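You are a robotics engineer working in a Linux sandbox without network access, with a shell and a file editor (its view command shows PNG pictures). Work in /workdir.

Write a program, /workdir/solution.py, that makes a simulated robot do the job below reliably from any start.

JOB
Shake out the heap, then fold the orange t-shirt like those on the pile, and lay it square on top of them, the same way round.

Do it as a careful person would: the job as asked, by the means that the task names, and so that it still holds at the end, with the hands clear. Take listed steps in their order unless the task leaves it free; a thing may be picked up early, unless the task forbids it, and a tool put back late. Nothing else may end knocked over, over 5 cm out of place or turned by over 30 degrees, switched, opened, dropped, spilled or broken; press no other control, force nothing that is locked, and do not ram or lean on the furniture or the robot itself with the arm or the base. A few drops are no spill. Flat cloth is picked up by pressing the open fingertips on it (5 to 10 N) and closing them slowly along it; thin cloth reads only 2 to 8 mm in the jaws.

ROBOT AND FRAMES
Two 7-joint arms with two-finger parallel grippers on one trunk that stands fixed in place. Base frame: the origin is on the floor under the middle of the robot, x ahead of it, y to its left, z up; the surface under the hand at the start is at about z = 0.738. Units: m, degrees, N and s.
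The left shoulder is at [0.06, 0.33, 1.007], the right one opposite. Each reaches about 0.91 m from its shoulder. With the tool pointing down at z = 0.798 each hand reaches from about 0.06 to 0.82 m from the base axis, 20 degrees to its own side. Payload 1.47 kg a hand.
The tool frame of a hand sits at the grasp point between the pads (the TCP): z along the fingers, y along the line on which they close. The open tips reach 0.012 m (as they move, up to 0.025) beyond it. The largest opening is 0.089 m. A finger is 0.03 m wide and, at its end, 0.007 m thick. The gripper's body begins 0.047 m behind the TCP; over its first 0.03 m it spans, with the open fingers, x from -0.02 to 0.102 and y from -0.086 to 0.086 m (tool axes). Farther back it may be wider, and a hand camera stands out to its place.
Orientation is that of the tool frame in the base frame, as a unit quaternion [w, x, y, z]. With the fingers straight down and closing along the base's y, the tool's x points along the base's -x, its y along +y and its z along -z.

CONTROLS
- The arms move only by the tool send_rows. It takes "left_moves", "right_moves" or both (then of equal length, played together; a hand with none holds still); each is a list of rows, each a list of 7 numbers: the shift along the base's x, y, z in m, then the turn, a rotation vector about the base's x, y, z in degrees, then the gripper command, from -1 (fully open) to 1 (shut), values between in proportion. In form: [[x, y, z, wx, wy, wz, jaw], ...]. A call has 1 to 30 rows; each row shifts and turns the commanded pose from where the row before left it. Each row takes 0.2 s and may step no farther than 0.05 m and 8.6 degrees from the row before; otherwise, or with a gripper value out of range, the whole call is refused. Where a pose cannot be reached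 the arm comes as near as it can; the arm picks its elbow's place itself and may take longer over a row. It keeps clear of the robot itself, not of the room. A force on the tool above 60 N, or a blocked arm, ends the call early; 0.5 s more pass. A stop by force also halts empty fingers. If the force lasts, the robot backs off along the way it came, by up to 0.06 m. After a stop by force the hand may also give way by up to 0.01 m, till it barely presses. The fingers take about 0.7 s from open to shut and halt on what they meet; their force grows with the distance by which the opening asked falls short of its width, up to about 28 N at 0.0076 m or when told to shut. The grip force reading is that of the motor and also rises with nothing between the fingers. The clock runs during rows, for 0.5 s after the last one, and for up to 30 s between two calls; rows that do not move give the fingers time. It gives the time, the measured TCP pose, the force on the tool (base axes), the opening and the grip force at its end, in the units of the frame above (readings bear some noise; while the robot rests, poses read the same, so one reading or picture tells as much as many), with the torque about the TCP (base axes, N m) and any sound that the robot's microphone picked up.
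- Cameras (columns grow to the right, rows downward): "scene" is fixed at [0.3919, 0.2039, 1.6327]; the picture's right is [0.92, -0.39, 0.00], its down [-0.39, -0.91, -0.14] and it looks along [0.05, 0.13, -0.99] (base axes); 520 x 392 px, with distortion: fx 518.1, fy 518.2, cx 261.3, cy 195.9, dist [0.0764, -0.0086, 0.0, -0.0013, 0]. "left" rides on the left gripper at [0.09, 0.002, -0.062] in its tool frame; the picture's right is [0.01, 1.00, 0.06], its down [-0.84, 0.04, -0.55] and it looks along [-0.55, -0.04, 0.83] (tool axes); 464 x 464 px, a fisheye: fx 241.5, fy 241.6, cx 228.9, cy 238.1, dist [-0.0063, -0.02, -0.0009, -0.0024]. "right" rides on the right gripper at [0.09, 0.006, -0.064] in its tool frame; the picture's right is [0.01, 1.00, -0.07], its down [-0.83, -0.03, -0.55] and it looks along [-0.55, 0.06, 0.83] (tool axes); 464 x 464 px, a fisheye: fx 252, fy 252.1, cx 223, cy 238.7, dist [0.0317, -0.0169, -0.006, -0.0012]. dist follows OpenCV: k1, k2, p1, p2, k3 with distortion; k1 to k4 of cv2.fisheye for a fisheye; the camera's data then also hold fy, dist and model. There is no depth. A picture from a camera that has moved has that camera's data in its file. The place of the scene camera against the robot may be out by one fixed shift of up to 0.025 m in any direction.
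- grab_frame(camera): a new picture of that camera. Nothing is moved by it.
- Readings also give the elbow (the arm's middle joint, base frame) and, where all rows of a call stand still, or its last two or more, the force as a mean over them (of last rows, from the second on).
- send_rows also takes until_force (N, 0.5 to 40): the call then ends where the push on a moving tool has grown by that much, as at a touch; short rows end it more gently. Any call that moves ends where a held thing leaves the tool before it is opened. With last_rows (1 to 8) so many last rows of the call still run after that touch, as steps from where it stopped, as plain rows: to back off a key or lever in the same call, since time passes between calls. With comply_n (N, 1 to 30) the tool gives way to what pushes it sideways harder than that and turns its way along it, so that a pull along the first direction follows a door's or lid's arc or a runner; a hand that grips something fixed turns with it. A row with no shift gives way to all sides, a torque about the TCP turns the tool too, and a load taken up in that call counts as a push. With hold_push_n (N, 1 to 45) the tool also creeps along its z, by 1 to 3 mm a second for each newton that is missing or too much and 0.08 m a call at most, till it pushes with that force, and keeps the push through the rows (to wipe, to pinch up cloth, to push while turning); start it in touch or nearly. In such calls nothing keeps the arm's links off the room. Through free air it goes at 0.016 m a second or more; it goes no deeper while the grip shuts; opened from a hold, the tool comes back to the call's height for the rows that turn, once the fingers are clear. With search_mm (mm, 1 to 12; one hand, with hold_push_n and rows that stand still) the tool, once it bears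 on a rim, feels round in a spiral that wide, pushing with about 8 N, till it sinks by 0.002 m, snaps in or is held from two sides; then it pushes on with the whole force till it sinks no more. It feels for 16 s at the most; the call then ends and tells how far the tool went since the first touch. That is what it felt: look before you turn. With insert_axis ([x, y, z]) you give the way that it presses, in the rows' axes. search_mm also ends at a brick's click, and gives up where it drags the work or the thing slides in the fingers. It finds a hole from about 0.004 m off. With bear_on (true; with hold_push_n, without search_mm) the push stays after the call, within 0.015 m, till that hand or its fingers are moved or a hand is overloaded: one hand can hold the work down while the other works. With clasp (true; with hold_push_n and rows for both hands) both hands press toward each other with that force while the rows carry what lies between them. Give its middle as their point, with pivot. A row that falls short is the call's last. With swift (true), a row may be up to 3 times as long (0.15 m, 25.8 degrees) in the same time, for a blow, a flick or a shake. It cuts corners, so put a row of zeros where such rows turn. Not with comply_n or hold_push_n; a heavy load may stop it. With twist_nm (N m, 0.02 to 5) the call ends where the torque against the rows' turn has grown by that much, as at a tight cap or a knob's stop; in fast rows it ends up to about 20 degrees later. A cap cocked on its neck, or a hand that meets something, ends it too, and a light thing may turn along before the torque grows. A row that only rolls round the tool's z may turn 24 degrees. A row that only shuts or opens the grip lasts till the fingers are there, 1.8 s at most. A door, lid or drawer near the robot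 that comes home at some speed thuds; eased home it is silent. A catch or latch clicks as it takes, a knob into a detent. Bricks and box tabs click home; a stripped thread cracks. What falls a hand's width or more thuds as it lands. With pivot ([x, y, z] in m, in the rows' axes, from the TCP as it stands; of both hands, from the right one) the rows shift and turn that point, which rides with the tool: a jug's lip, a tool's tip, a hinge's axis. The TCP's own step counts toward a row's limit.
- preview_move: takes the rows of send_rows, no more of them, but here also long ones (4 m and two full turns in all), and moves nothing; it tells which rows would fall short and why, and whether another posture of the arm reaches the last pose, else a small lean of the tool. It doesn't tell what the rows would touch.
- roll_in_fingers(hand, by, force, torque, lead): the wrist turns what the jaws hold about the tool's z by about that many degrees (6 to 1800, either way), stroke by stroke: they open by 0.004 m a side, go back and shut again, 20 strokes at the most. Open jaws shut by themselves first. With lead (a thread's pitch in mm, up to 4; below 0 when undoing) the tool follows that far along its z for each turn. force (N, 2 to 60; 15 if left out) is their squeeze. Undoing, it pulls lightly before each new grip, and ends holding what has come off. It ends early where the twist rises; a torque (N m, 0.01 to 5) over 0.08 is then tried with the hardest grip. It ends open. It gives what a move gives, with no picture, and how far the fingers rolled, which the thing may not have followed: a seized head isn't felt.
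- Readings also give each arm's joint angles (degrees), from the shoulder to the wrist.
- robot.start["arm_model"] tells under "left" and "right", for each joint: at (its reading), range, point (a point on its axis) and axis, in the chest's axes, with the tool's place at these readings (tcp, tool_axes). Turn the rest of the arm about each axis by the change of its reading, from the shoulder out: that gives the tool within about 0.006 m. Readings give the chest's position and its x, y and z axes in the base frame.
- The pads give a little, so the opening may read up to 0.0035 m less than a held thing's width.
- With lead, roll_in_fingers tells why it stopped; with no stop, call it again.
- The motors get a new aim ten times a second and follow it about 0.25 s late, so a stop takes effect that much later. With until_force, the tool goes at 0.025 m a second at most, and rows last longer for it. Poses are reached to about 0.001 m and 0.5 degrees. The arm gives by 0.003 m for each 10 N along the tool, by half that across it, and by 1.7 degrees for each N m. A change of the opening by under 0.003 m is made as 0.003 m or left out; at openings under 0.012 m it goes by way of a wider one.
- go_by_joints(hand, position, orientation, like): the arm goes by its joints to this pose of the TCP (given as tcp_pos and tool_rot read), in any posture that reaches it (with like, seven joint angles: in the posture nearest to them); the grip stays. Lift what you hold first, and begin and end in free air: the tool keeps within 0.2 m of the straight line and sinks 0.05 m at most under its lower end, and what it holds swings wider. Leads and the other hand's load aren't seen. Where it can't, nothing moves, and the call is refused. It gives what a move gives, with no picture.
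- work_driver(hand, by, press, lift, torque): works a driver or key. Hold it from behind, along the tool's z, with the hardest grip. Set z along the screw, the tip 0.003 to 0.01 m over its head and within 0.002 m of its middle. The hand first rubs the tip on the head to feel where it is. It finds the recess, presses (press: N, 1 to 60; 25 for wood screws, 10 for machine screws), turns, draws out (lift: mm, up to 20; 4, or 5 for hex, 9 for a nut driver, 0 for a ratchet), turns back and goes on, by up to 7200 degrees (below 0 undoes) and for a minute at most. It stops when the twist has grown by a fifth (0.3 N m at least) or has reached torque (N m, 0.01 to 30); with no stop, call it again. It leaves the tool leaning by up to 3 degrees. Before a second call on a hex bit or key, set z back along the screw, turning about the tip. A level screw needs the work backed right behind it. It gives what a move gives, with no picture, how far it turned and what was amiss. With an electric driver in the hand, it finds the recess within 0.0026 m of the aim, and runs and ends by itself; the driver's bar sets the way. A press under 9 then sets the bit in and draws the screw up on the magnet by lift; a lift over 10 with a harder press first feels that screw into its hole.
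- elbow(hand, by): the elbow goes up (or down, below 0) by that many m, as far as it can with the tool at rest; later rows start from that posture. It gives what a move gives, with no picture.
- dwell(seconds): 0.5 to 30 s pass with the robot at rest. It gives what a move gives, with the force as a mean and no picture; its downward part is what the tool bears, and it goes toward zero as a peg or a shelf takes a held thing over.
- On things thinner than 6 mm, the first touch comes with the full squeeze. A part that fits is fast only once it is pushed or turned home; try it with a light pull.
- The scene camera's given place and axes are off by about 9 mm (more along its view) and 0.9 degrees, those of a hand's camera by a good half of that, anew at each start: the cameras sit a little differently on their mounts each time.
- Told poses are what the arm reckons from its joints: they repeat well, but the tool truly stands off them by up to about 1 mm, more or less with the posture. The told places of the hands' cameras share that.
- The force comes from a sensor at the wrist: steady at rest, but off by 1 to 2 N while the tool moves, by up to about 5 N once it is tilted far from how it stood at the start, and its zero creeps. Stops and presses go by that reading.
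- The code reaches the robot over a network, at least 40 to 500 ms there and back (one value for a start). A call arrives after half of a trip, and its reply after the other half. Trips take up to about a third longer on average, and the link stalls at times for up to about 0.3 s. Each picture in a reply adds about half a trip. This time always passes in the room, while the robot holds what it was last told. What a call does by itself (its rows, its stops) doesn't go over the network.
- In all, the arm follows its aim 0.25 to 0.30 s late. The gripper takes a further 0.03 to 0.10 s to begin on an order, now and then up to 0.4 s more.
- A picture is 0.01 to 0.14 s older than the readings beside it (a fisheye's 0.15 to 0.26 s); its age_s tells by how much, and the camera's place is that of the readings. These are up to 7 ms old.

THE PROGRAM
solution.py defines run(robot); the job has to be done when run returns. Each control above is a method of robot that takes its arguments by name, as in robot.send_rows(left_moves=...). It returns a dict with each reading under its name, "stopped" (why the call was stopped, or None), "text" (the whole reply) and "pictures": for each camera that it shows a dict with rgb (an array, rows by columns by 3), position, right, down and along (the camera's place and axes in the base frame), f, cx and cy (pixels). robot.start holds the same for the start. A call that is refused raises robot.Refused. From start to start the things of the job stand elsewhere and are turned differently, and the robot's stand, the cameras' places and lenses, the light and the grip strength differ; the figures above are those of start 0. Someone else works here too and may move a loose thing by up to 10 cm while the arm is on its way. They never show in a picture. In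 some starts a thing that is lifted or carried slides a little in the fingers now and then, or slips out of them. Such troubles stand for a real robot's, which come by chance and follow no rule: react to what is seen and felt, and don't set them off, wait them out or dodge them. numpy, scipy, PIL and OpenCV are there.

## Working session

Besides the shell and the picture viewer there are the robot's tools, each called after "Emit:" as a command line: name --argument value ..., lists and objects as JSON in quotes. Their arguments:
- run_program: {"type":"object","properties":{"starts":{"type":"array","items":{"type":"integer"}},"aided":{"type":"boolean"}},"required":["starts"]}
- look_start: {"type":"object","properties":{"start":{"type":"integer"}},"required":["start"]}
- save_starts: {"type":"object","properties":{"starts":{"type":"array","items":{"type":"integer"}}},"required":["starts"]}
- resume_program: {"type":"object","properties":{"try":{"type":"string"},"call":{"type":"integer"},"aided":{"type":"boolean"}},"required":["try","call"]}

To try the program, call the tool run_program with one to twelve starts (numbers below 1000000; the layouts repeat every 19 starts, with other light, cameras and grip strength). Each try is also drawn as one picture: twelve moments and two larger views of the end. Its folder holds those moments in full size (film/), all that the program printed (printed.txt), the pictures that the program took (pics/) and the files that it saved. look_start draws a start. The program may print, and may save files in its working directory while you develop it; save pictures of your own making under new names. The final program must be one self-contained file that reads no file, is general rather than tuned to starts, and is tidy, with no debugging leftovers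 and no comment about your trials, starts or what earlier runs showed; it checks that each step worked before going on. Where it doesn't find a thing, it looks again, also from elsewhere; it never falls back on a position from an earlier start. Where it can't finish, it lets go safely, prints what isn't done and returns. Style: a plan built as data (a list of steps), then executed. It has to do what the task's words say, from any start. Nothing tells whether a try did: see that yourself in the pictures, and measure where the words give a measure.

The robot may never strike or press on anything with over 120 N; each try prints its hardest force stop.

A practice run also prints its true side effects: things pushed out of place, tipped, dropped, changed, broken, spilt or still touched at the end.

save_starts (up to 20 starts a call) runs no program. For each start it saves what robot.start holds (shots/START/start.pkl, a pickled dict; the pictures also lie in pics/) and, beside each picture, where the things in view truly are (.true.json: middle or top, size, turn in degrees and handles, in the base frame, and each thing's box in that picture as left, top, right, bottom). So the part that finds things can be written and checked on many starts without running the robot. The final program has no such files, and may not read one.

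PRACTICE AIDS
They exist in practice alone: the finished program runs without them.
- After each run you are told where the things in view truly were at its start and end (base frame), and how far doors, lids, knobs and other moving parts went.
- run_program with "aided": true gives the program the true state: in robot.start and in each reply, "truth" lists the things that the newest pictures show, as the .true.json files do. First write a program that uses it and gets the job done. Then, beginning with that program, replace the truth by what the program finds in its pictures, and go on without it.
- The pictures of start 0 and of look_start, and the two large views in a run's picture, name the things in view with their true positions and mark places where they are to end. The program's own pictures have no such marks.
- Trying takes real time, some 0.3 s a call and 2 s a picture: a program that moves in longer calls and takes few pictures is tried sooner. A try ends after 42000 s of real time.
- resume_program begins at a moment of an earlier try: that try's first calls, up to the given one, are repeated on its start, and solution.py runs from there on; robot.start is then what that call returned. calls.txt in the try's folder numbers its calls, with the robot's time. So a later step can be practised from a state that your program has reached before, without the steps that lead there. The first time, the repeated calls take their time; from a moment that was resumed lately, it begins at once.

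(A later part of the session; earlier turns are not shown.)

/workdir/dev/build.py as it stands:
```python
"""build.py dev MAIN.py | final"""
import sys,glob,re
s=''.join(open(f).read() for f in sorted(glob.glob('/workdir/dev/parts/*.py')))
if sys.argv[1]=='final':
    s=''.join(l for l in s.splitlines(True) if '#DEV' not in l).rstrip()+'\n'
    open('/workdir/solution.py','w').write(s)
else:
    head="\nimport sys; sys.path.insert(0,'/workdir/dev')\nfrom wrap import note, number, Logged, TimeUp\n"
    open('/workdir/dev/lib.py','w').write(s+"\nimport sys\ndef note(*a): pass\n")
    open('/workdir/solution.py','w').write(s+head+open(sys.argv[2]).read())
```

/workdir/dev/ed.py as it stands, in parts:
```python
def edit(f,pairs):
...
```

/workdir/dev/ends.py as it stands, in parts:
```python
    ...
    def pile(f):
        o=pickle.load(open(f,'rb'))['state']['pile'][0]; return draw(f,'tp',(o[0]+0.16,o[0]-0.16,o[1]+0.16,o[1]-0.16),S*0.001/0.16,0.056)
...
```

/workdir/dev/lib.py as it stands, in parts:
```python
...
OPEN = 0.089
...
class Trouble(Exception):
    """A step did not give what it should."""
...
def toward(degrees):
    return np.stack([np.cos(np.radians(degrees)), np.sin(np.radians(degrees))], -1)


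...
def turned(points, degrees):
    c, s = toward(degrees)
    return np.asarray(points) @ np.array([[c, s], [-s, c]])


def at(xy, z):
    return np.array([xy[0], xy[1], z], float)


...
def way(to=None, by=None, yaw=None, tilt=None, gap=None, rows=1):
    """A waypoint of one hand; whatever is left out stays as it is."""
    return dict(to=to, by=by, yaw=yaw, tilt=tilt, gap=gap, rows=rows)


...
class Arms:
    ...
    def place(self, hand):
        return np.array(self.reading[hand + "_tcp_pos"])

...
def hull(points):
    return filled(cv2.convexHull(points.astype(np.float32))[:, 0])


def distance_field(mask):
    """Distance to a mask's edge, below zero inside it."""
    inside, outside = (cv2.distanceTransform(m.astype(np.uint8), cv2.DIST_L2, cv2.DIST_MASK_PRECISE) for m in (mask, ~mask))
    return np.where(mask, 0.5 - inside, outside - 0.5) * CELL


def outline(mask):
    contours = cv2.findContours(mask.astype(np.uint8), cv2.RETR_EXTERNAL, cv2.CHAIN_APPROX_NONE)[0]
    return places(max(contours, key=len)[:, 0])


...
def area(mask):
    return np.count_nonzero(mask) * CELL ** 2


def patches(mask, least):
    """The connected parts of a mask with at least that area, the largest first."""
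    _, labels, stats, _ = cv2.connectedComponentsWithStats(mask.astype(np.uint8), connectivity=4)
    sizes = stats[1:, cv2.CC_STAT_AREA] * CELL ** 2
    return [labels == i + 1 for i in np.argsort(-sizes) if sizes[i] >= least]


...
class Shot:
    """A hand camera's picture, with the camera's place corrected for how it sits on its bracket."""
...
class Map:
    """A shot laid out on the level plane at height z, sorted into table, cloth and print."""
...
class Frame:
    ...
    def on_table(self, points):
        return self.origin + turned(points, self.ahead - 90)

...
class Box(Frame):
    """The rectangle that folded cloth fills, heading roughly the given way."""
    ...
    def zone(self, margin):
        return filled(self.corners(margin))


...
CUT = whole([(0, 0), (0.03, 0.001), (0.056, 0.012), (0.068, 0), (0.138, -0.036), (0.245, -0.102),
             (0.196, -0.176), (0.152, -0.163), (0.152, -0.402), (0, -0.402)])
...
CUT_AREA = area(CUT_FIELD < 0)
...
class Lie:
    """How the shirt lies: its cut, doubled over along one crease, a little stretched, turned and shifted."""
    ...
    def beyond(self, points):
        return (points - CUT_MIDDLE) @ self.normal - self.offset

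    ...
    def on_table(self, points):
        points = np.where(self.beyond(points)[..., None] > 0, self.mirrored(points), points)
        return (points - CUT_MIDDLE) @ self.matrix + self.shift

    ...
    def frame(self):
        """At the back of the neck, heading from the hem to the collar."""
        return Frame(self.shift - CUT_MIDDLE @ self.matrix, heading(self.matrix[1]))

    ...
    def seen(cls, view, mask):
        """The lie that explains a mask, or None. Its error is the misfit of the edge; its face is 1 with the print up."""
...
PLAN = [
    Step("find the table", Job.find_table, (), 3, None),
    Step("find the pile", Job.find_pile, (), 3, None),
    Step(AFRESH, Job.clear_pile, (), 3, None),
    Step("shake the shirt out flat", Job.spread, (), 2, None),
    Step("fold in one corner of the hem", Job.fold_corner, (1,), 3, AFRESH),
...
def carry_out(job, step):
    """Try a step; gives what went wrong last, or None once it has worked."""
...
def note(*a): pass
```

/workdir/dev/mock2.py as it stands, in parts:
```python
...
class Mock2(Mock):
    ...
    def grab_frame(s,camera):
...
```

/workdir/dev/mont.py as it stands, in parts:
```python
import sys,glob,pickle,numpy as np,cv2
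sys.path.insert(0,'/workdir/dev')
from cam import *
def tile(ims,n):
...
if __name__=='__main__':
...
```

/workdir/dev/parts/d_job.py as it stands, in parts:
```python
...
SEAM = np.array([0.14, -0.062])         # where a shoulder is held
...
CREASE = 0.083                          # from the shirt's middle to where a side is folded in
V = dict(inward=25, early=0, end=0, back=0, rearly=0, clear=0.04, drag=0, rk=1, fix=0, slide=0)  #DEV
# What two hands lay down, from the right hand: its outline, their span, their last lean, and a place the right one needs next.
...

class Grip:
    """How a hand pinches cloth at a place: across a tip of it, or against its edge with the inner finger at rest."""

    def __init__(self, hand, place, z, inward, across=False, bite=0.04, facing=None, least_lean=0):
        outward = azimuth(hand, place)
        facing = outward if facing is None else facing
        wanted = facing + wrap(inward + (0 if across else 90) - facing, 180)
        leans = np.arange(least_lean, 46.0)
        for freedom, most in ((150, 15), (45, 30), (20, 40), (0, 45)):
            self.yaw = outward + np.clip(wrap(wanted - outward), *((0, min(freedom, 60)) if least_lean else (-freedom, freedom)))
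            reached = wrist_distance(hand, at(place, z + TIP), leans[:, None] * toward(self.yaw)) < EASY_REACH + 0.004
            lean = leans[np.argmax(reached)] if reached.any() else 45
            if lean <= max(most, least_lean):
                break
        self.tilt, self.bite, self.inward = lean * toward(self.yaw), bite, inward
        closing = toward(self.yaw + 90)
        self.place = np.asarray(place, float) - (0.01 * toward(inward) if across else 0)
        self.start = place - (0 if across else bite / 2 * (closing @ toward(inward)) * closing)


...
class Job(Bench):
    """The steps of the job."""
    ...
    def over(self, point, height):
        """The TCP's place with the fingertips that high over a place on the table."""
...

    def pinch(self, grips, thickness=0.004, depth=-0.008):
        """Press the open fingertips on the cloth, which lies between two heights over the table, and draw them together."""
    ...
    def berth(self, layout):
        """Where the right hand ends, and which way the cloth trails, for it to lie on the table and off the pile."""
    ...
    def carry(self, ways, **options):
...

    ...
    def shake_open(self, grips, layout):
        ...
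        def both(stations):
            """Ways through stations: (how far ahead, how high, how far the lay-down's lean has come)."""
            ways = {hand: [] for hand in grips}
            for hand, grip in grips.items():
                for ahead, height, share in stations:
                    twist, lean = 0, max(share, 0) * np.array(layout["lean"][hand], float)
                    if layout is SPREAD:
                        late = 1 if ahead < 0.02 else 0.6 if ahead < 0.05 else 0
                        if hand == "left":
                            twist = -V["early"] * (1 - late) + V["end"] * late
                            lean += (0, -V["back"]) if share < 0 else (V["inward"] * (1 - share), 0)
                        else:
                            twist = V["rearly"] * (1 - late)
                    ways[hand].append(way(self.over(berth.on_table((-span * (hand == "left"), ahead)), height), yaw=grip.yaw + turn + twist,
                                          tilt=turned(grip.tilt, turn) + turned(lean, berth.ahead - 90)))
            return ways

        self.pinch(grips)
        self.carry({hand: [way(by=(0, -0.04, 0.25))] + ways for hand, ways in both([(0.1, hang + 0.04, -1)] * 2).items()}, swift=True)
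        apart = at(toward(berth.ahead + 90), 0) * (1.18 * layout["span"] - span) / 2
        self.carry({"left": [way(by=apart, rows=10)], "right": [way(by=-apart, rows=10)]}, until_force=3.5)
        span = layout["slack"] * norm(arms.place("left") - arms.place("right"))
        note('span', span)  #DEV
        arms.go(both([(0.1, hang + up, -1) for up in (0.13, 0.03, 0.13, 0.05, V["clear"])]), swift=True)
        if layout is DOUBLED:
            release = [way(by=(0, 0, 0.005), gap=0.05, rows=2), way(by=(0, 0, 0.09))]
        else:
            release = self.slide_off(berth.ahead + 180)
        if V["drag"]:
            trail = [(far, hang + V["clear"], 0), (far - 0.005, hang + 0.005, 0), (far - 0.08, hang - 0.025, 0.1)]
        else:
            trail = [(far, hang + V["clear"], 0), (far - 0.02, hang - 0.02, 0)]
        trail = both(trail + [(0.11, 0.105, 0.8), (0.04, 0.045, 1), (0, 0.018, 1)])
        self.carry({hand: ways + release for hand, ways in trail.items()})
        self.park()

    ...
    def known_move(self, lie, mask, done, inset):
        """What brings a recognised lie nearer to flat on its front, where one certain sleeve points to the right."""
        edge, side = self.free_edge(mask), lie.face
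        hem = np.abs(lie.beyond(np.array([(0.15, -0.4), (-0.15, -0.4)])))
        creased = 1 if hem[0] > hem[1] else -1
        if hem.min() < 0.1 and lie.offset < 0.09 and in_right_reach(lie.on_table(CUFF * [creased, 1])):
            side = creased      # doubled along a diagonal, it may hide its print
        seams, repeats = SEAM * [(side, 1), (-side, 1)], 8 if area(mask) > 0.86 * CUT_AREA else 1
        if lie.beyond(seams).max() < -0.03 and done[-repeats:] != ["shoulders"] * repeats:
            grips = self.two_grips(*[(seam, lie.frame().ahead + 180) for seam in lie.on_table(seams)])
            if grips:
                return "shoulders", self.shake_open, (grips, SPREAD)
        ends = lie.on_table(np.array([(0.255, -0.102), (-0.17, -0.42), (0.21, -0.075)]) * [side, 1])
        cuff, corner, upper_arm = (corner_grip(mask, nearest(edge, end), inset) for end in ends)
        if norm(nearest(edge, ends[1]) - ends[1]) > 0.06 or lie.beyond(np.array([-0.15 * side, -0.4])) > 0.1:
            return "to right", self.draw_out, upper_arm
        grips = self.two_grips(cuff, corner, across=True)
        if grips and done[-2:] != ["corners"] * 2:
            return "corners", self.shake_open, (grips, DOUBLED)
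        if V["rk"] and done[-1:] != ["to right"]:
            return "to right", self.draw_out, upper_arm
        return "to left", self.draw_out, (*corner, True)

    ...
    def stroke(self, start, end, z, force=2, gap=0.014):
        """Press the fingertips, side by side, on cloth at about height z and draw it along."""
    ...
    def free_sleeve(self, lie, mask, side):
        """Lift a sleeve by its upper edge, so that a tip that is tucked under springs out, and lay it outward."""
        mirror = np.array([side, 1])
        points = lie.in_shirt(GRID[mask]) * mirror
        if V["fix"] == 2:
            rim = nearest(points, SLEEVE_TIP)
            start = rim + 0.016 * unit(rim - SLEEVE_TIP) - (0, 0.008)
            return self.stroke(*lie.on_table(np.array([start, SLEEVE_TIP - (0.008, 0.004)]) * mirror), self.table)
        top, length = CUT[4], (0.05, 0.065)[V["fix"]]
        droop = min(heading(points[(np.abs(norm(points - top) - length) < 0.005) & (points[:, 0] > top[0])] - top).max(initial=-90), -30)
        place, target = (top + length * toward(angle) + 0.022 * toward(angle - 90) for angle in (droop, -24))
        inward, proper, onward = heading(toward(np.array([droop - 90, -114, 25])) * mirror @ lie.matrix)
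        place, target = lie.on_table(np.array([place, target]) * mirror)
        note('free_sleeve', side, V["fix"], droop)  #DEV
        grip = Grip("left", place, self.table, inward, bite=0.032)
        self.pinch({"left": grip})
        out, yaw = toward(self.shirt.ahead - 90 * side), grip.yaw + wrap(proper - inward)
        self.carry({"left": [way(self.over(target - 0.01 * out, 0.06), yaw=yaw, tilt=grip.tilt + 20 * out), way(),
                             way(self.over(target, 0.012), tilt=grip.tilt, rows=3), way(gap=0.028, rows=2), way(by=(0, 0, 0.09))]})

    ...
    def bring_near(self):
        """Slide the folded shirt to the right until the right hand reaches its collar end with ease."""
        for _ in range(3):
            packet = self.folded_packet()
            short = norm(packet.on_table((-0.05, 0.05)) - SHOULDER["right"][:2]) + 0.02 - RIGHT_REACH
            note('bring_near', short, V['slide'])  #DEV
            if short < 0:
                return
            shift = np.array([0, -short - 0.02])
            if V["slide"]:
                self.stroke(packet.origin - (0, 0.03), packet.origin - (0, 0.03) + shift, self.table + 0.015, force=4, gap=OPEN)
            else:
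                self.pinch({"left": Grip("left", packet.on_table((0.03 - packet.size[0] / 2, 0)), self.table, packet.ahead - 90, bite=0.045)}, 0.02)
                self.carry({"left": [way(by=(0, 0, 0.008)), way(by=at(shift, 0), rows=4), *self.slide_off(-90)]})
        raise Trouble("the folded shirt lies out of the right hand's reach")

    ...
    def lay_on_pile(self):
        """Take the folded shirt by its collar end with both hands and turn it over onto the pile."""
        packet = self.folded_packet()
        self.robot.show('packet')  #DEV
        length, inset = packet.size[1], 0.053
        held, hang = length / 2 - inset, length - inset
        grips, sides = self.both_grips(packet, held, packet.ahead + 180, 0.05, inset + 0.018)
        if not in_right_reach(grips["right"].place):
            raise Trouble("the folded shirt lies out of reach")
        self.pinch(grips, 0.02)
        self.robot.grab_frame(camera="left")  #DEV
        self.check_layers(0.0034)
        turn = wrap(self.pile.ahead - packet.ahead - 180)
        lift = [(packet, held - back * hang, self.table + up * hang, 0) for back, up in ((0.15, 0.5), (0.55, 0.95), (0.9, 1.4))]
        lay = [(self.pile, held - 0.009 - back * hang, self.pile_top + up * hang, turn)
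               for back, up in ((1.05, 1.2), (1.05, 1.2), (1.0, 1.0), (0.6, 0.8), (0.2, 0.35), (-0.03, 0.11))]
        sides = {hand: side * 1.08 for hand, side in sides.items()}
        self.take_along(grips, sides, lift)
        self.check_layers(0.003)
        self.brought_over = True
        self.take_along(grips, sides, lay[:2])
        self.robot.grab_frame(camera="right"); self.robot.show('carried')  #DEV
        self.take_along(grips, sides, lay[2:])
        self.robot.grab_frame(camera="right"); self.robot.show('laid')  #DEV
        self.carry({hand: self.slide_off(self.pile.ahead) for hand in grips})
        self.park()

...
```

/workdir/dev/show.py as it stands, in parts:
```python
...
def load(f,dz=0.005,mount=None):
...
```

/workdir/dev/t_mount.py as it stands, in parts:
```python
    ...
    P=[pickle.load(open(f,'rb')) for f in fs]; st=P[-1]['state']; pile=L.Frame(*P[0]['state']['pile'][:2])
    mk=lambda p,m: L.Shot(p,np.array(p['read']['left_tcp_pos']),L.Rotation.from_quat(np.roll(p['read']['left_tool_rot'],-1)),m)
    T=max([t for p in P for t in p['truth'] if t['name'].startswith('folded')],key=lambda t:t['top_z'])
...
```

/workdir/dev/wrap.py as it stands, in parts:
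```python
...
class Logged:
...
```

View /tmp/m.png

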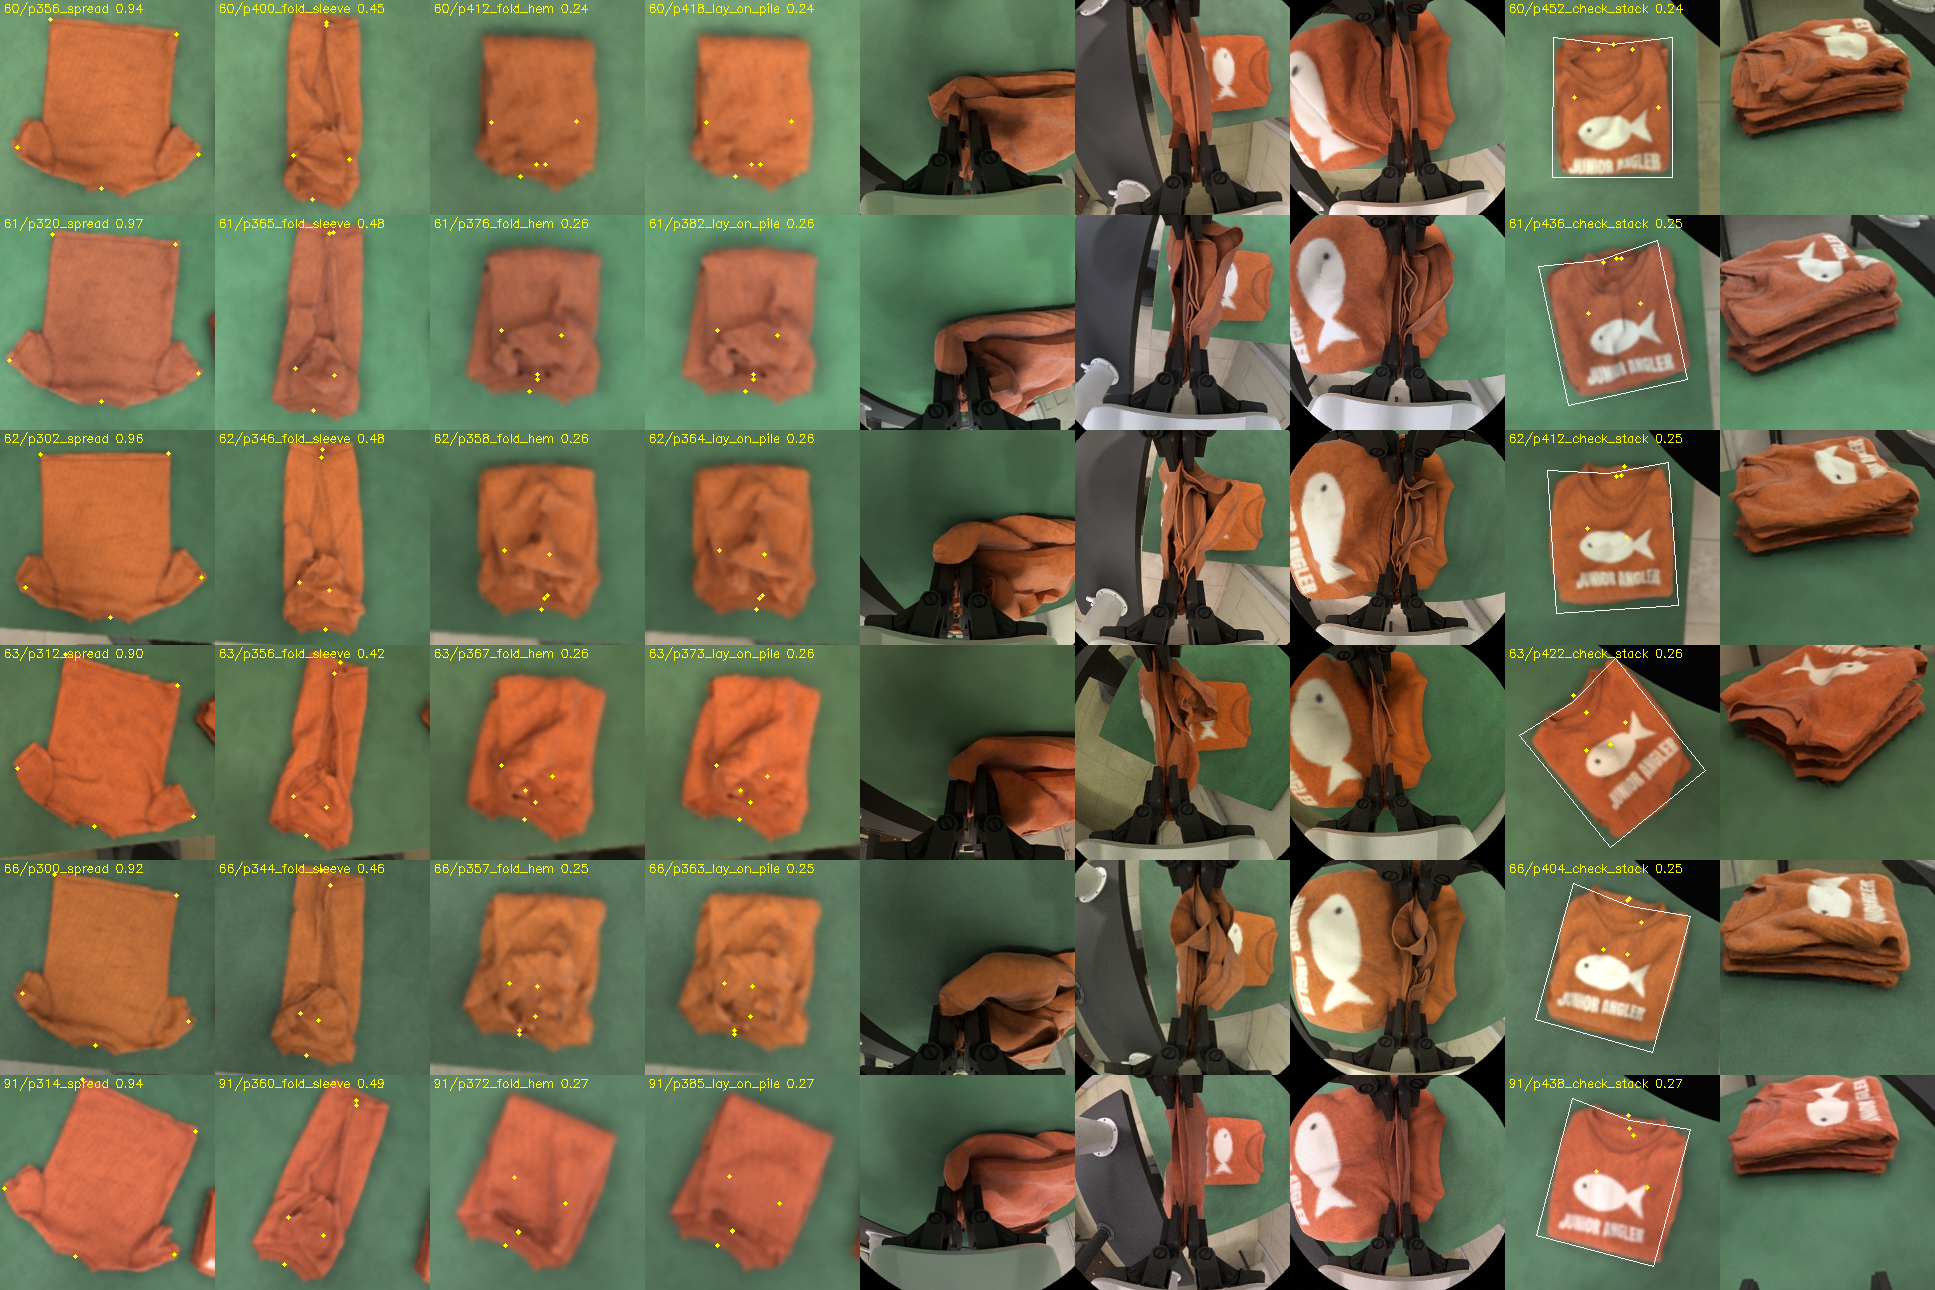

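```bash
cd /workdir && python3 dev/t_var.py 013 2>&1 | tail -32; grep -h "fold_hem/turn_over/pinch.*w0.00\|fold_hem/turn_over/pinch.*w0.01" runs/013_start{60,61,62,63,64,65,66,68,72,77,91}/log.txt | cut -c1-150
```

```text
106 lay-downs
 inward      0 n=58 mean [228. 238. 431. 411.] good [0.34 0.64 0.86 0.81] open 0.904 seen [23. 19.  1.  3.]
 inward     35 n=48 mean [233. 241. 438. 427.] good [0.46 0.77 0.96 0.94] open 0.926 seen [20.5 12.5  0.5  2. ]
  early      0 n=56 mean [229. 241. 433. 421.] good [0.34 0.7  0.91 0.89] open 0.919 seen [22. 15.  1.  3.]
  early     35 n=50 mean [231. 236. 435. 415.] good [0.46 0.7  0.9  0.84] open 0.908 seen [22.  18.5  1.   3. ]
    end      0 n=45 mean [232. 237. 431. 418.] good [0.42 0.69 0.84 0.82] open 0.913 seen [21. 15.  1.  3.]
    end     25 n=61 mean [229. 241. 436. 418.] good [0.38 0.7  0.95 0.9 ] open 0.914 seen [22. 17.  1.  3.]
   back      0 n=61 mean [230. 238. 433. 413.] good [0.39 0.67 0.89 0.84] open 0.906 seen [22. 17.  1.  3.]
   back     25 n=45 mean [230. 241. 436. 425.] good [0.4  0.73 0.93 0.91] open 0.924 seen [21. 18.  1.  3.]
 rearly      0 n=61 mean [231. 236. 435. 415.] good [0.43 0.64 0.89 0.84] open 0.910 seen [21. 18.  1.  3.]
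 rearly     25 n=45 mean [229. 243. 434. 422.] good [0.36 0.78 0.93 0.91] open 0.919 seen [23. 17.  1.  2.]
  clear   0.03 n=46 mean [226. 238. 429. 415.] good [0.28 0.65 0.85 0.83] open 0.908 seen [23.  20.5  1.   3. ]
  clear  0.055 n=60 mean [233. 240. 438. 420.] good [0.48 0.73 0.95 0.9 ] open 0.919 seen [20.5 14.   1.   2. ]
   drag      0 n=58 mean [232. 241. 435. 422.] good [0.48 0.74 0.91 0.88] open 0.921 seen [21. 15.  1.  3.]
   drag      1 n=48 mean [229. 236. 434. 413.] good [0.29 0.65 0.9  0.85] open 0.906 seen [23.5 17.5  1.   2. ]
fix 0: R195>220(37>27) R227>231(27>12) L240>244(21>8) L185>216(40>19) L223>234(27>17) R238>238(43>7) R233>233(30>4) L224>238(22>8) L218>226(28>20) L239>247(27>6) L231>246(57>8) L223>224(35>28) L222>229(25>16) L225>225(28>26) L212>235(34>30) L210>223(25>16) R240>240(35>1) R239>241(28>11) R228>237(44>13) R242>249(48>6) L212>235(30>9) L210>235(39>10) L168>177(57>55) L212>219(43>18) L201>207(45>43) R244>251(38>5) L229>242(33>15) L232>239(34>28) 
fix 1: L212>221(40>25) R243>250(31>6) L194>207(44>40) L207>206(40>36) L220>235(34>19) L226>238(21>8) L228>237(21>12) L213>215(27>28) L226>235(30>21) L215>218(28>28) R241>241(29>16) L203>211(33>29) L235>245(23>13) L223>240(35>13) L241>242(24>4) L237>244(30>5) R168>154(51>61) R234>240(25>12) L224>234(28>11) L212>214(45>40) R225>227(28>17) L209>235(40>20) L244>252(22>13) R202>214(24>8) L226>235(26>14) R229>241(51>11) L233>239(38>19) L213>232(40>13) L233>248(27>9) R239>244(48>7) 
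fix 2: R247>244(33>38) R229>233(29>13) R244>249(25>6) L202>208(29>23) R209>205(30>30) R237>244(22>9) R241>245(24>11) R218>233(30>18) L224>229(25>18) L205>189(53>77) R236>208(26>43) R193>215(60>8) R220>192(52>69) L234>238(24>19) L198>169(41>61) L222>231(28>15) 
L inward 5±3 early 4±4 end -1±3 back -1±3 rearly 1±4 clear 1±4 drag 1±4 again 10±4
R inward -2±3 early -2±3 end 3±3 back 3±3 rearly 1±3 clear -4±3 drag -1±3 again 13±3
seenL inward -2±2 early -1±2 end -1±2 back 2±2 rearly 0±2 clear -1±2 drag 1±2 again -8±2
seenR inward 2±2 early 2±2 end -1±2 back -0±2 rearly -1±2 clear -0±2 drag -0±2 again -13±2
open inward 1±6 early 3±7 end 11±6 back 7±6 rearly 0±6 clear 3±7 drag 6±7 again 41±7
[406] fold_hem/turn_over/pinch real 29 t=826.2  l:[0.6476, 0.3918, 0.763] F[1.7, 0.3, 7.0] w0.0052 q[7, 39, -15, 98, 14, 44, 71]
[371] fold_hem/turn_over/pinch real 31 t=713.4  l:[0.6522, 0.402, 0.7689] F[2.4, 0.4, 6.5] w0.006 q[-9, 38, 2, 97, -1, 44, 78] EXTRA['stops so far: 2'
[352] fold_hem/turn_over/pinch real 32 t=663.5  l:[0.6328, 0.3981, 0.7692] F[2.3, -0.2, 6.1] w0.0063 q[-14, 35, 8, 102, -7, 42, 89]
[353] fold_hem/turn_over/pinch real 16 t=664.4  l:[0.6329, 0.3981, 0.7692] F[1.9, -0.8, 6.1] w0.0063 q[-14, 35, 8, 102, -7, 42, 89]
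[362] fold_hem/turn_over/pinch real 33 t=728.2  l:[0.6864, 0.355, 0.7733] F[2.4, -1.4, 6.0] w0.0056 q[-7, 44, 6, 87, -5, 49, 80]
[390] fold_hem/turn_over/pinch real 34 t=738.8  l:[0.6456, 0.4112, 0.7721] F[0.9, -1.4, 7.0] w0.0064 q[-13, 37, 6, 99, -5, 43, 89]
[376] fold_hem/turn_over/pinch real 29 t=717.8  l:[0.6671, 0.3596, 0.7725] F[1.7, -0.3, 6.4] w0.005 q[4, 40, -8, 93, 7, 47, 74]
[350] fold_hem/turn_over/pinch real 33 t=752.0  l:[0.666, 0.3943, 0.7712] F[2.8, -0.1, 6.2] w0.0064 q[6, 41, -15, 93, 13, 47, 71] EXTRA['stops so far:
[351] fold_hem/turn_over/pinch real 19 t=753.1  l:[0.666, 0.3944, 0.7712] F[2.5, -0.4, 6.1] w0.0064 q[6, 41, -15, 93, 13, 47, 71] EXTRA['stops so far:
[358] fold_hem/turn_over/pinch real 34 t=690.8  l:[0.6967, 0.4239, 0.7786] F[2.5, -0.3, 6.4] w0.0059 q[35, 82, -83, 76, 81, 85, 27]
[359] fold_hem/turn_over/pinch real 15 t=691.7  l:[0.6967, 0.4239, 0.7786] F[2.5, -0.5, 6.4] w0.0059 q[35, 82, -83, 76, 81, 85, 27]
[363] fold_hem/turn_over/pinch real 26 t=692.0  l:[0.6775, 0.4161, 0.7803] F[1.1, -0.8, 7.0] w0.0061 q[16, 47, -32, 88, 29, 53, 39]
[364] fold_hem/turn_over/pinch real 11 t=692.8  l:[0.6775, 0.416, 0.7804] F[1.0, -0.8, 6.8] w0.0061 q[16, 47, -32, 88, 29, 53, 39]
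[363] fold_hem/turn_over/pinch real 33 t=775.3  l:[0.7009, 0.4277, 0.7803] F[1.4, -1.2, 5.9] w0.0048 q[18, 54, -39, 78, 36, 60, 47] EXTRA['stops so fa
[366] fold_hem/turn_over/pinch real 30 t=795.6  l:[0.7068, 0.4168, 0.7803] F[1.5, -0.7, 6.4] w0.0064 q[10, 51, -26, 78, 24, 56, 47]
[367] fold_hem/turn_over/pinch real 20 t=796.7  l:[0.7069, 0.4168, 0.7802] F[1.6, -1.0, 6.6] w0.0064 q[10, 51, -26, 77, 24, 56, 47]
```

```bash
cd /workdir && python3 dev/steps.py 0.54 013/60 013/61 013/62 013/63 013/64 013/65 013/66 013/77 013/91 013/68
```

```text
(no output)
```

View /tmp/m.png

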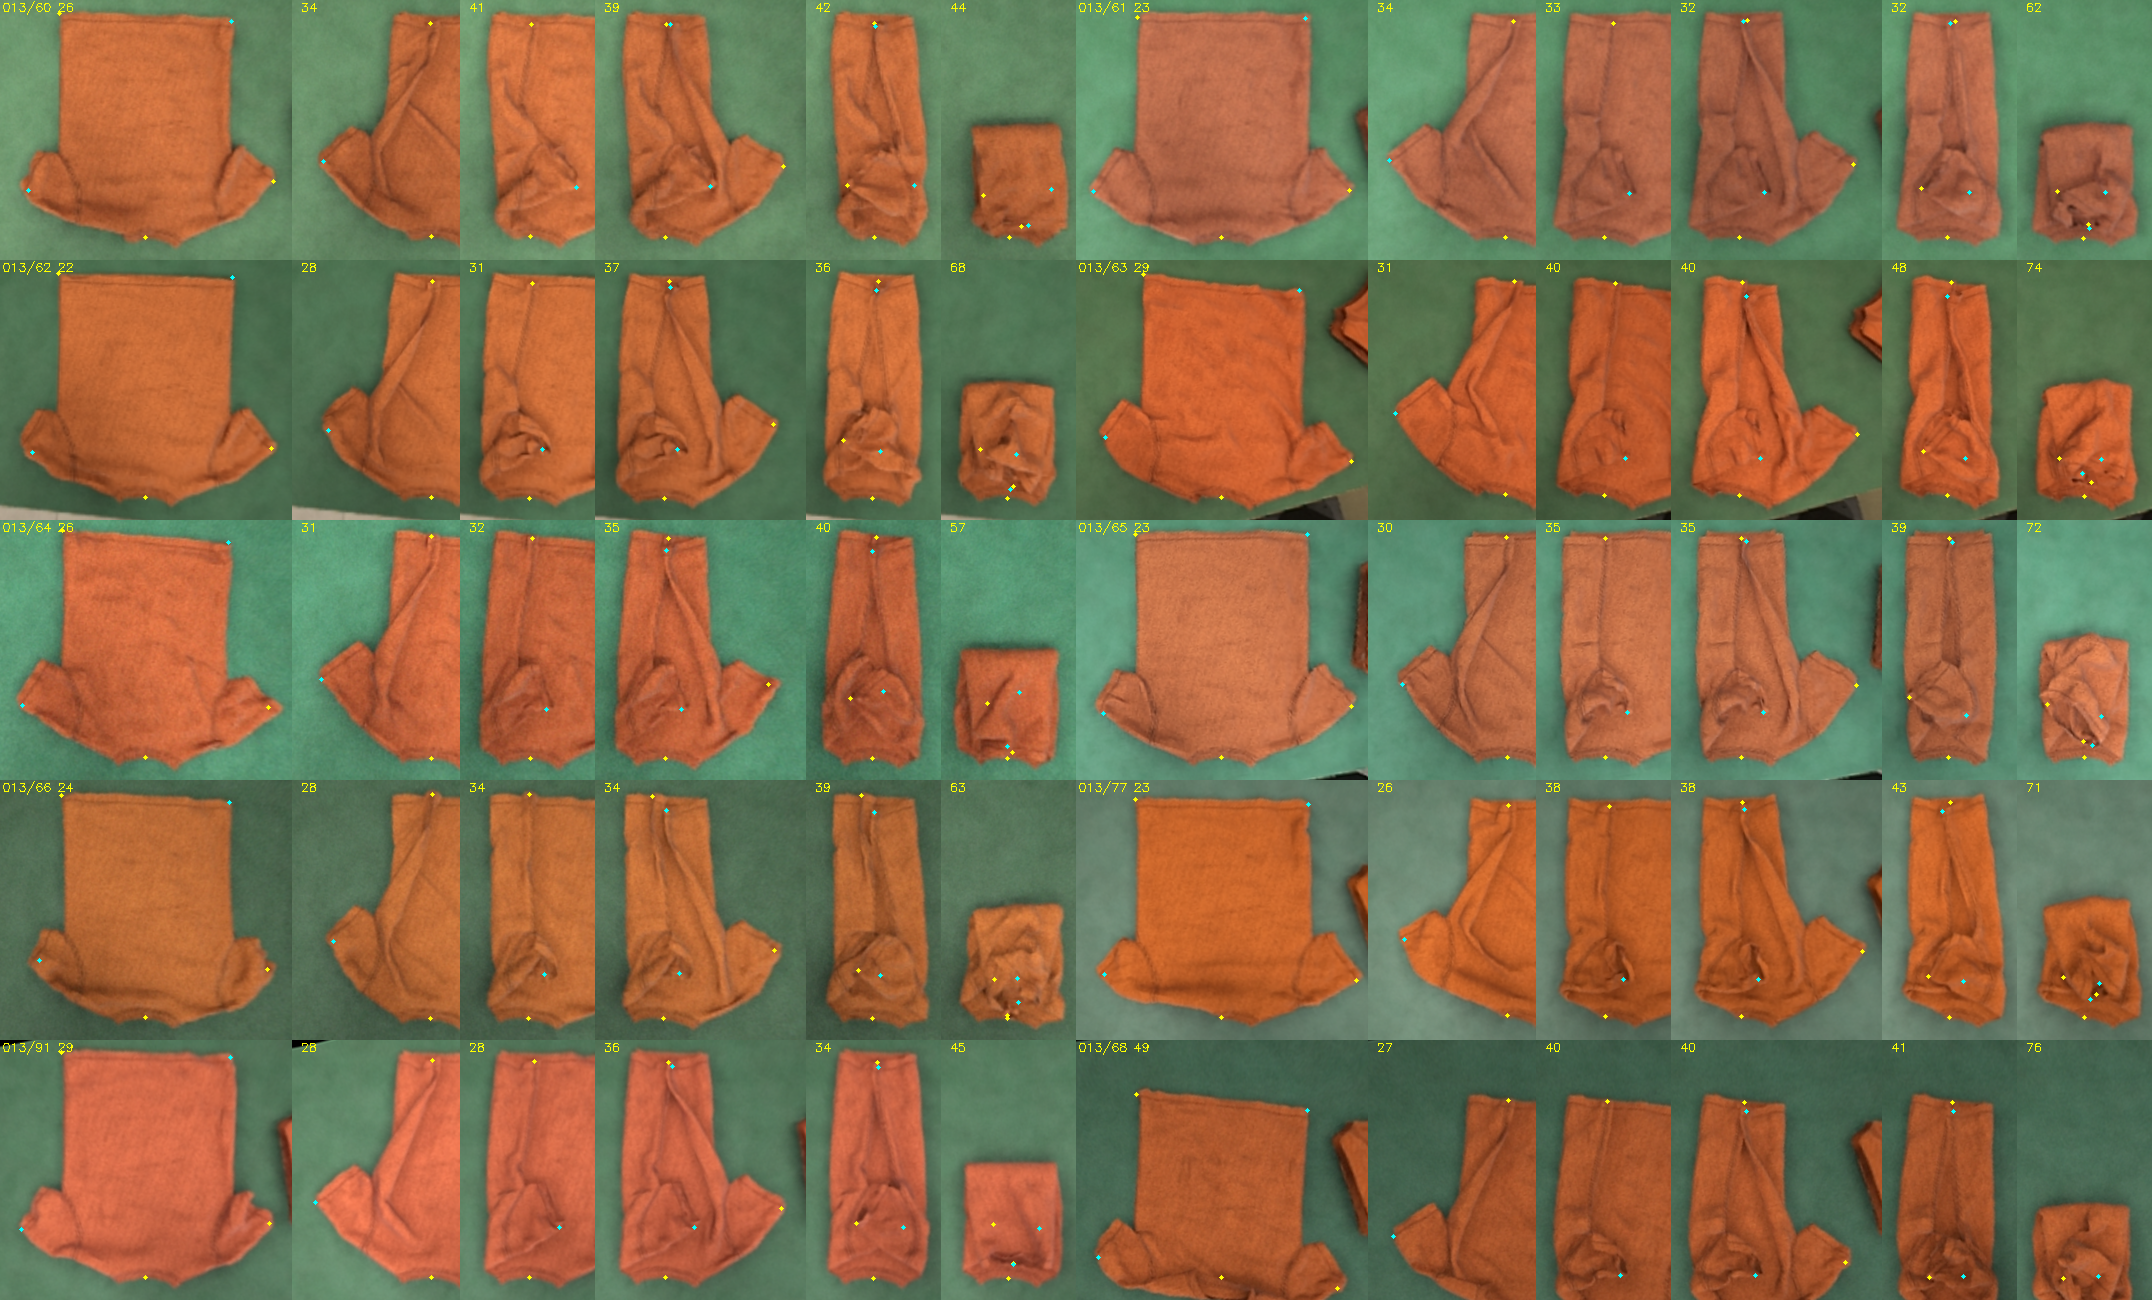

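```bash
cd /workdir && mkdir -p dev/bak013 && cp dev/parts/*.py dev/m_full.py dev/bak013/ && python3 - <<'E'
import sys; sys.path.insert(0,'dev'); from ed import edit
edit('d_job.py',[
(("V = dict(inward","class Grip:"),'''V = {}  #DEV
# What two hands lay down, from the right hand: its outline, their span, their first and last lean, and the right one's next place.
DOUBLED = dict(shape=np.array([(0.02, -0.03), (-0.54, -0.03), (-0.45, 0.31), (-0.07, 0.31)]), span=0.52, slack=0.94,
               lean=dict(left=[(0, 0), (0, 0)], right=[(0, 0), (-10, 0)]), next=(-0.07, 0.12))
SPREAD = dict(shape=SEAM * [-1, 1] - np.vstack([(0, 0.02), CUT]), span=2 * SEAM[0], slack=0.975,
              lean=dict(left=[(35, 0), (0, 25)], right=[(0, 0), (-10, 15)]), next=(0, 0.01))


'''),
(('            """Ways through stations: (how far ahead','        self.pinch(grips)\n        self.carry({hand: [way(by=(0, -0.04'),'''            """Ways through stations: (how far ahead, how high, share of the first lean, share of the last)."""
            return {hand: [way(self.over(berth.on_table((-span * (hand == "left"), ahead)), height), yaw=grip.yaw + turn,
                               tilt=turned(grip.tilt, turn) + turned(np.dot(shares, layout["lean"][hand]), berth.ahead - 90))
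                           for ahead, height, *shares in stations] for hand, grip in grips.items()}

'''),
("both([(0.1, hang + 0.04, -1)] * 2)","both([(0.1, hang + 0.04, 0, 0)] * 2)"),
('both([(0.1, hang + up, -1) for up in (0.13, 0.03, 0.13, 0.05, V["clear"])])','both([(0.1, hang + up, 0, 0) for up in (0.13, 0.03, 0.13, 0.05, 0.055)])'),
(('        if V["drag"]:','        self.carry({hand: ways + release'),'''        trail = both([(far, hang + 0.055, 1, 0), (far - 0.02, hang - 0.02, 1, 0), (0.11, 0.105, 0.2, 0.8), (0.04, 0.045, 0, 1), (0, 0.018, 0, 1)])
'''),
('''        seams, repeats = SEAM * [(side, 1), (-side, 1)], 8 if area(mask) > 0.86 * CUT_AREA else 1
        if lie.beyond(seams).max() < -0.03 and done[-repeats:] != ["shoulders"] * repeats:''','''        seams, nearly_flat = SEAM * [(side, 1), (-side, 1)], area(mask) > 0.86 * CUT_AREA
        repeats = 8 if nearly_flat else 1
        if lie.beyond(seams).max() < (0 if nearly_flat else -0.03) and done[-repeats:] != ["shoulders"] * repeats:'''),
('if V["rk"] and done','if done'),
(('        if V["fix"] == 2:','        droop = '),'        top, length = CUT[4], 0.06\n'),
("side, V[\"fix\"], droop","side, droop"),
(("            note('bring_near'","        raise Trouble(\"the folded shirt lies out of the right"),'''            note('bring_near', short)  #DEV
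            if short < 0.01:
                return
            self.stroke(packet.origin - (0, 0.03), packet.origin - (0, 0.055 + short), self.table + 0.015, force=4, gap=OPEN)
'''),
])
E
grep -n 'V\[' dev/parts/*.py; sed -n 343,350p runs/013_start62/calls.txt | cut -c1-150; grep -n "^\[34[4-9]\]" runs/013_start62/log.txt | cut -c1-100; cat dev/show.py
```

```text
dev/parts/d_job.py:232:        if V.get("trial") and (move := V["trial"](self, lie, mask, done)): return move  #DEV
343 653.7 s send_rows
344 653.8 s grab_frame
345 655.1 s send_rows
346 655.2 s grab_frame
347 656.5 s send_rows
348 656.6 s grab_frame
349 658.5 s send_rows
350 659.9 s send_rows
519:[344] fold_sleeve/side_of_shirt/look/find_shirt/shoot real 1
521:[345] fold_sleeve/side_of_shirt/look/find_shirt/shoot real 1 t=655.1  l:[0.4195, 0.5502, 1.2799]
522:[346] fold_sleeve/side_of_shirt/look/find_shirt/shoot real 1
523:[347] fold_hem/side_of_shirt/look/find_shirt/shoot real 1 t=656.5  l:[0.4207, 0.5503, 1.2802] F[
524:[348] fold_hem/side_of_shirt/look/find_shirt/shoot real 1
527:[349] fold_hem/turn_over/pinch real 1 t=658.5  l:[0.6613, 0.3986, 0.9066] F[0.0, -0.3, -0.3] w0.
"""show.py N [-m] [-f] files: top views"""
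import sys,pickle,numpy as np,cv2
sys.path.insert(0,'/workdir/dev')
import lib as L
from mont import tile
def load(f,dz=0.005,mount=None):
    p=pickle.load(open(f,'rb')); r=p['read']; c=p['cam']; st=p['state']
    shot=L.Shot(p,np.array(r[c+'_tcp_pos']),L.Rotation.from_quat(np.roll(r[c+'_tool_rot'],-1)),(st['mount'] if c=='left' else np.zeros(6)) if mount is None else mount)
    return p,L.Map(shot,st['table']+dz)
def shirt(p):
    for t in p.get('truth') or []:
        if t['name']=='orange t-shirt': return t
def draw(f,opts='',box=(0.85,0.15,1.0,0.1),k=1,dz=0.005):
    p,v=load(f,dz); t=shirt(p); im=cv2.resize(np.clip(v.colour[...,::-1],0,255).astype(np.uint8),None,fx=k,fy=k,interpolation=cv2.INTER_CUBIC)
    px=lambda q: np.round((L.cells(q)+0.5)*k-0.5).astype(np.int32)
    line=lambda q,c: cv2.polylines(im,[px(q)],True,c,1)
    txt=f.split('runs/')[-1][4:-6].replace('start','')+(' %.2f'%t['lies_open'] if t and 'lies_open' in t else '')
    if 'm' in opts:
        for m,c in((v.cloth,(255,0,0)),(v.white,(255,0,255)),(v.bare,(0,255,0)),(v.seen,(0,0,0))):
            for q in L.patches(m,0.0001): line(L.outline(q),c)
    if 'p' in opts and p['state']['pile']:
        o,a,s=p['state']['pile']; line(L.Frame(o,a).on_table(np.array([(-1,-1),(1,-1),(1,1),(0,0.9),(-1,1)])*s/2),(255,255,255))
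    if 't' in opts and t:
        for c in t['own_corners']+[t['neck']]: cv2.circle(im,tuple(px(c[:2]).tolist()),2,(0,255,255),-1)
    a=px([box[0],box[2]]); b=px([box[1],box[3]]); im=im[max(a[1],0):b[1],max(a[0],0):b[0]].copy()
    cv2.putText(im,txt,(3,12),0,0.4,(0,255,255),1); return im
if __name__=='__main__':
    kw=eval('dict(%s)'%sys.argv[2]); cv2.imwrite('/tmp/m.png',tile([draw(f,**kw) for f in sys.argv[3:]],int(sys.argv[1])))
```

```bash
cd /workdir && python3 - <<'E'
import sys; sys.path.insert(0,'dev'); from ed import edit
edit('d_job.py',[("if lie.beyond(seams).max() < (0 if nearly_flat else -0.03) and","if (nearly_flat or lie.beyond(seams).max() < -0.03) and")])
E
cat > dev/m_res.py <<'E'
import traceback,time,glob,pickle
def restore(robot,src,call):
    robot=Logged(robot); robot.limits=(1e9,1e9); j=robot.job=Job(robot)
    fs=[f for f in sorted(glob.glob(f'/workdir/runs/{src}/p*_l.pkl')) if int(f.split('/p')[-1][:3])<=call]
    def view(f,dz):
        p=pickle.load(open(f,'rb')); r=p['read']; st=p['state']
        return st,Map(Shot(p,np.array(r['left_tcp_pos']),Rotation.from_quat(np.roll(r['left_tool_rot'],-1)),st['mount']),st['table']+dz)
    j.room=-distance_field(hull(outline(patches(view(fs[0],0)[1].bare,0)[0])))
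    st,v=view([f for f in fs if 'spread' in f][-1],0.005)
    j.mount,j.table,j.pile_top=st['mount'],st['table'],st['pile_top']; j.pile=Box.__new__(Box); j.pile.origin,j.pile.ahead,j.pile.size=st['pile']
    j.shirt=Lie.seen(v,patches(v.cloth&~j.pile.zone(0.03),0.012)[0]).frame()
    return j
def spy(j,point,yaw,lean=62):
    """the right camera watches each waypoint of the left hand"""
    go=j.arms.go; go({'right':[way(at(point,j.table+0.2),yaw=yaw,tilt=lean*toward(yaw)),way(at(point,j.table+0.035))]})
    def slow(ways,**o):
        if 'right' in ways:
            j.arms.go=go; go({'right':[way(by=(0,-0.05,0.15))]}); return go(ways,**o)
        if o:
            s=go(ways,**o)
            if not o.get('swift'): j.robot.grab_frame(camera='right')
            return s
        for w in ways['left']:
            s=go({'left':[w]}); j.robot.grab_frame(camera='right')
        return s
    j.arms.go=slow
def steps(j,first,last=None):
    names=[s.action.__name__ for s in PLAN]
    for s in PLAN[names.index(first):last and len(names)-names[::-1].index(last)]:
        if carry_out(j,s._replace(tries=1)): return
def run(robot):
    try: exec(open('/workdir/dev/exp.py').read(),globals()); experiment(robot)
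    except Exception as e: note(traceback.format_exc()); print('EXC',repr(e)[:100])
E
cat > dev/exp.py <<'E'
def experiment(robot):
    j=restore(robot,'013_start62',347)
    spy(j,(0.55,0.2),90,80)
    steps(j,'fold_hem','fold_hem')
E
python3 dev/build.py dev dev/m_res.py
```

```text
(no output)
```

Emit:
resume_program --try "013_start62" --call 347 --aided true

```text
start 62: the program ran to its end; ended at 690 s after 30 calls; force stops 0; side effects: none; picture: runs/014_start62/film.png
truly, at the start (base frame, m): orange t-shirt middle [0.474, 0.322, 0.775], its own corners (two of the hem, then the upper outer ends) [[0.482, 0.288, 0.741], [0.505, 0.311, 0.741], [0.534, 0.381, 0.74], [0.551, 0.248, 0.744]], the middle of its top edge [0.456, 0.385, 0.745], 17% lying open; folded orange t-shirt middle [0.401, -0.004, 0.769]; folded orange t-shirt middle [0.406, 0.003, 0.749]
truly, at the end (base frame, m): orange t-shirt middle [0.38, 0.397, 0.755], its own corners (two of the hem, then the upper outer ends) [[0.289, 0.38, 0.756], [0.286, 0.385, 0.743], [0.354, 0.445, 0.749], [0.349, 0.379, 0.752]], the middle of its top edge [0.265, 0.39, 0.741], 26% lying open
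```

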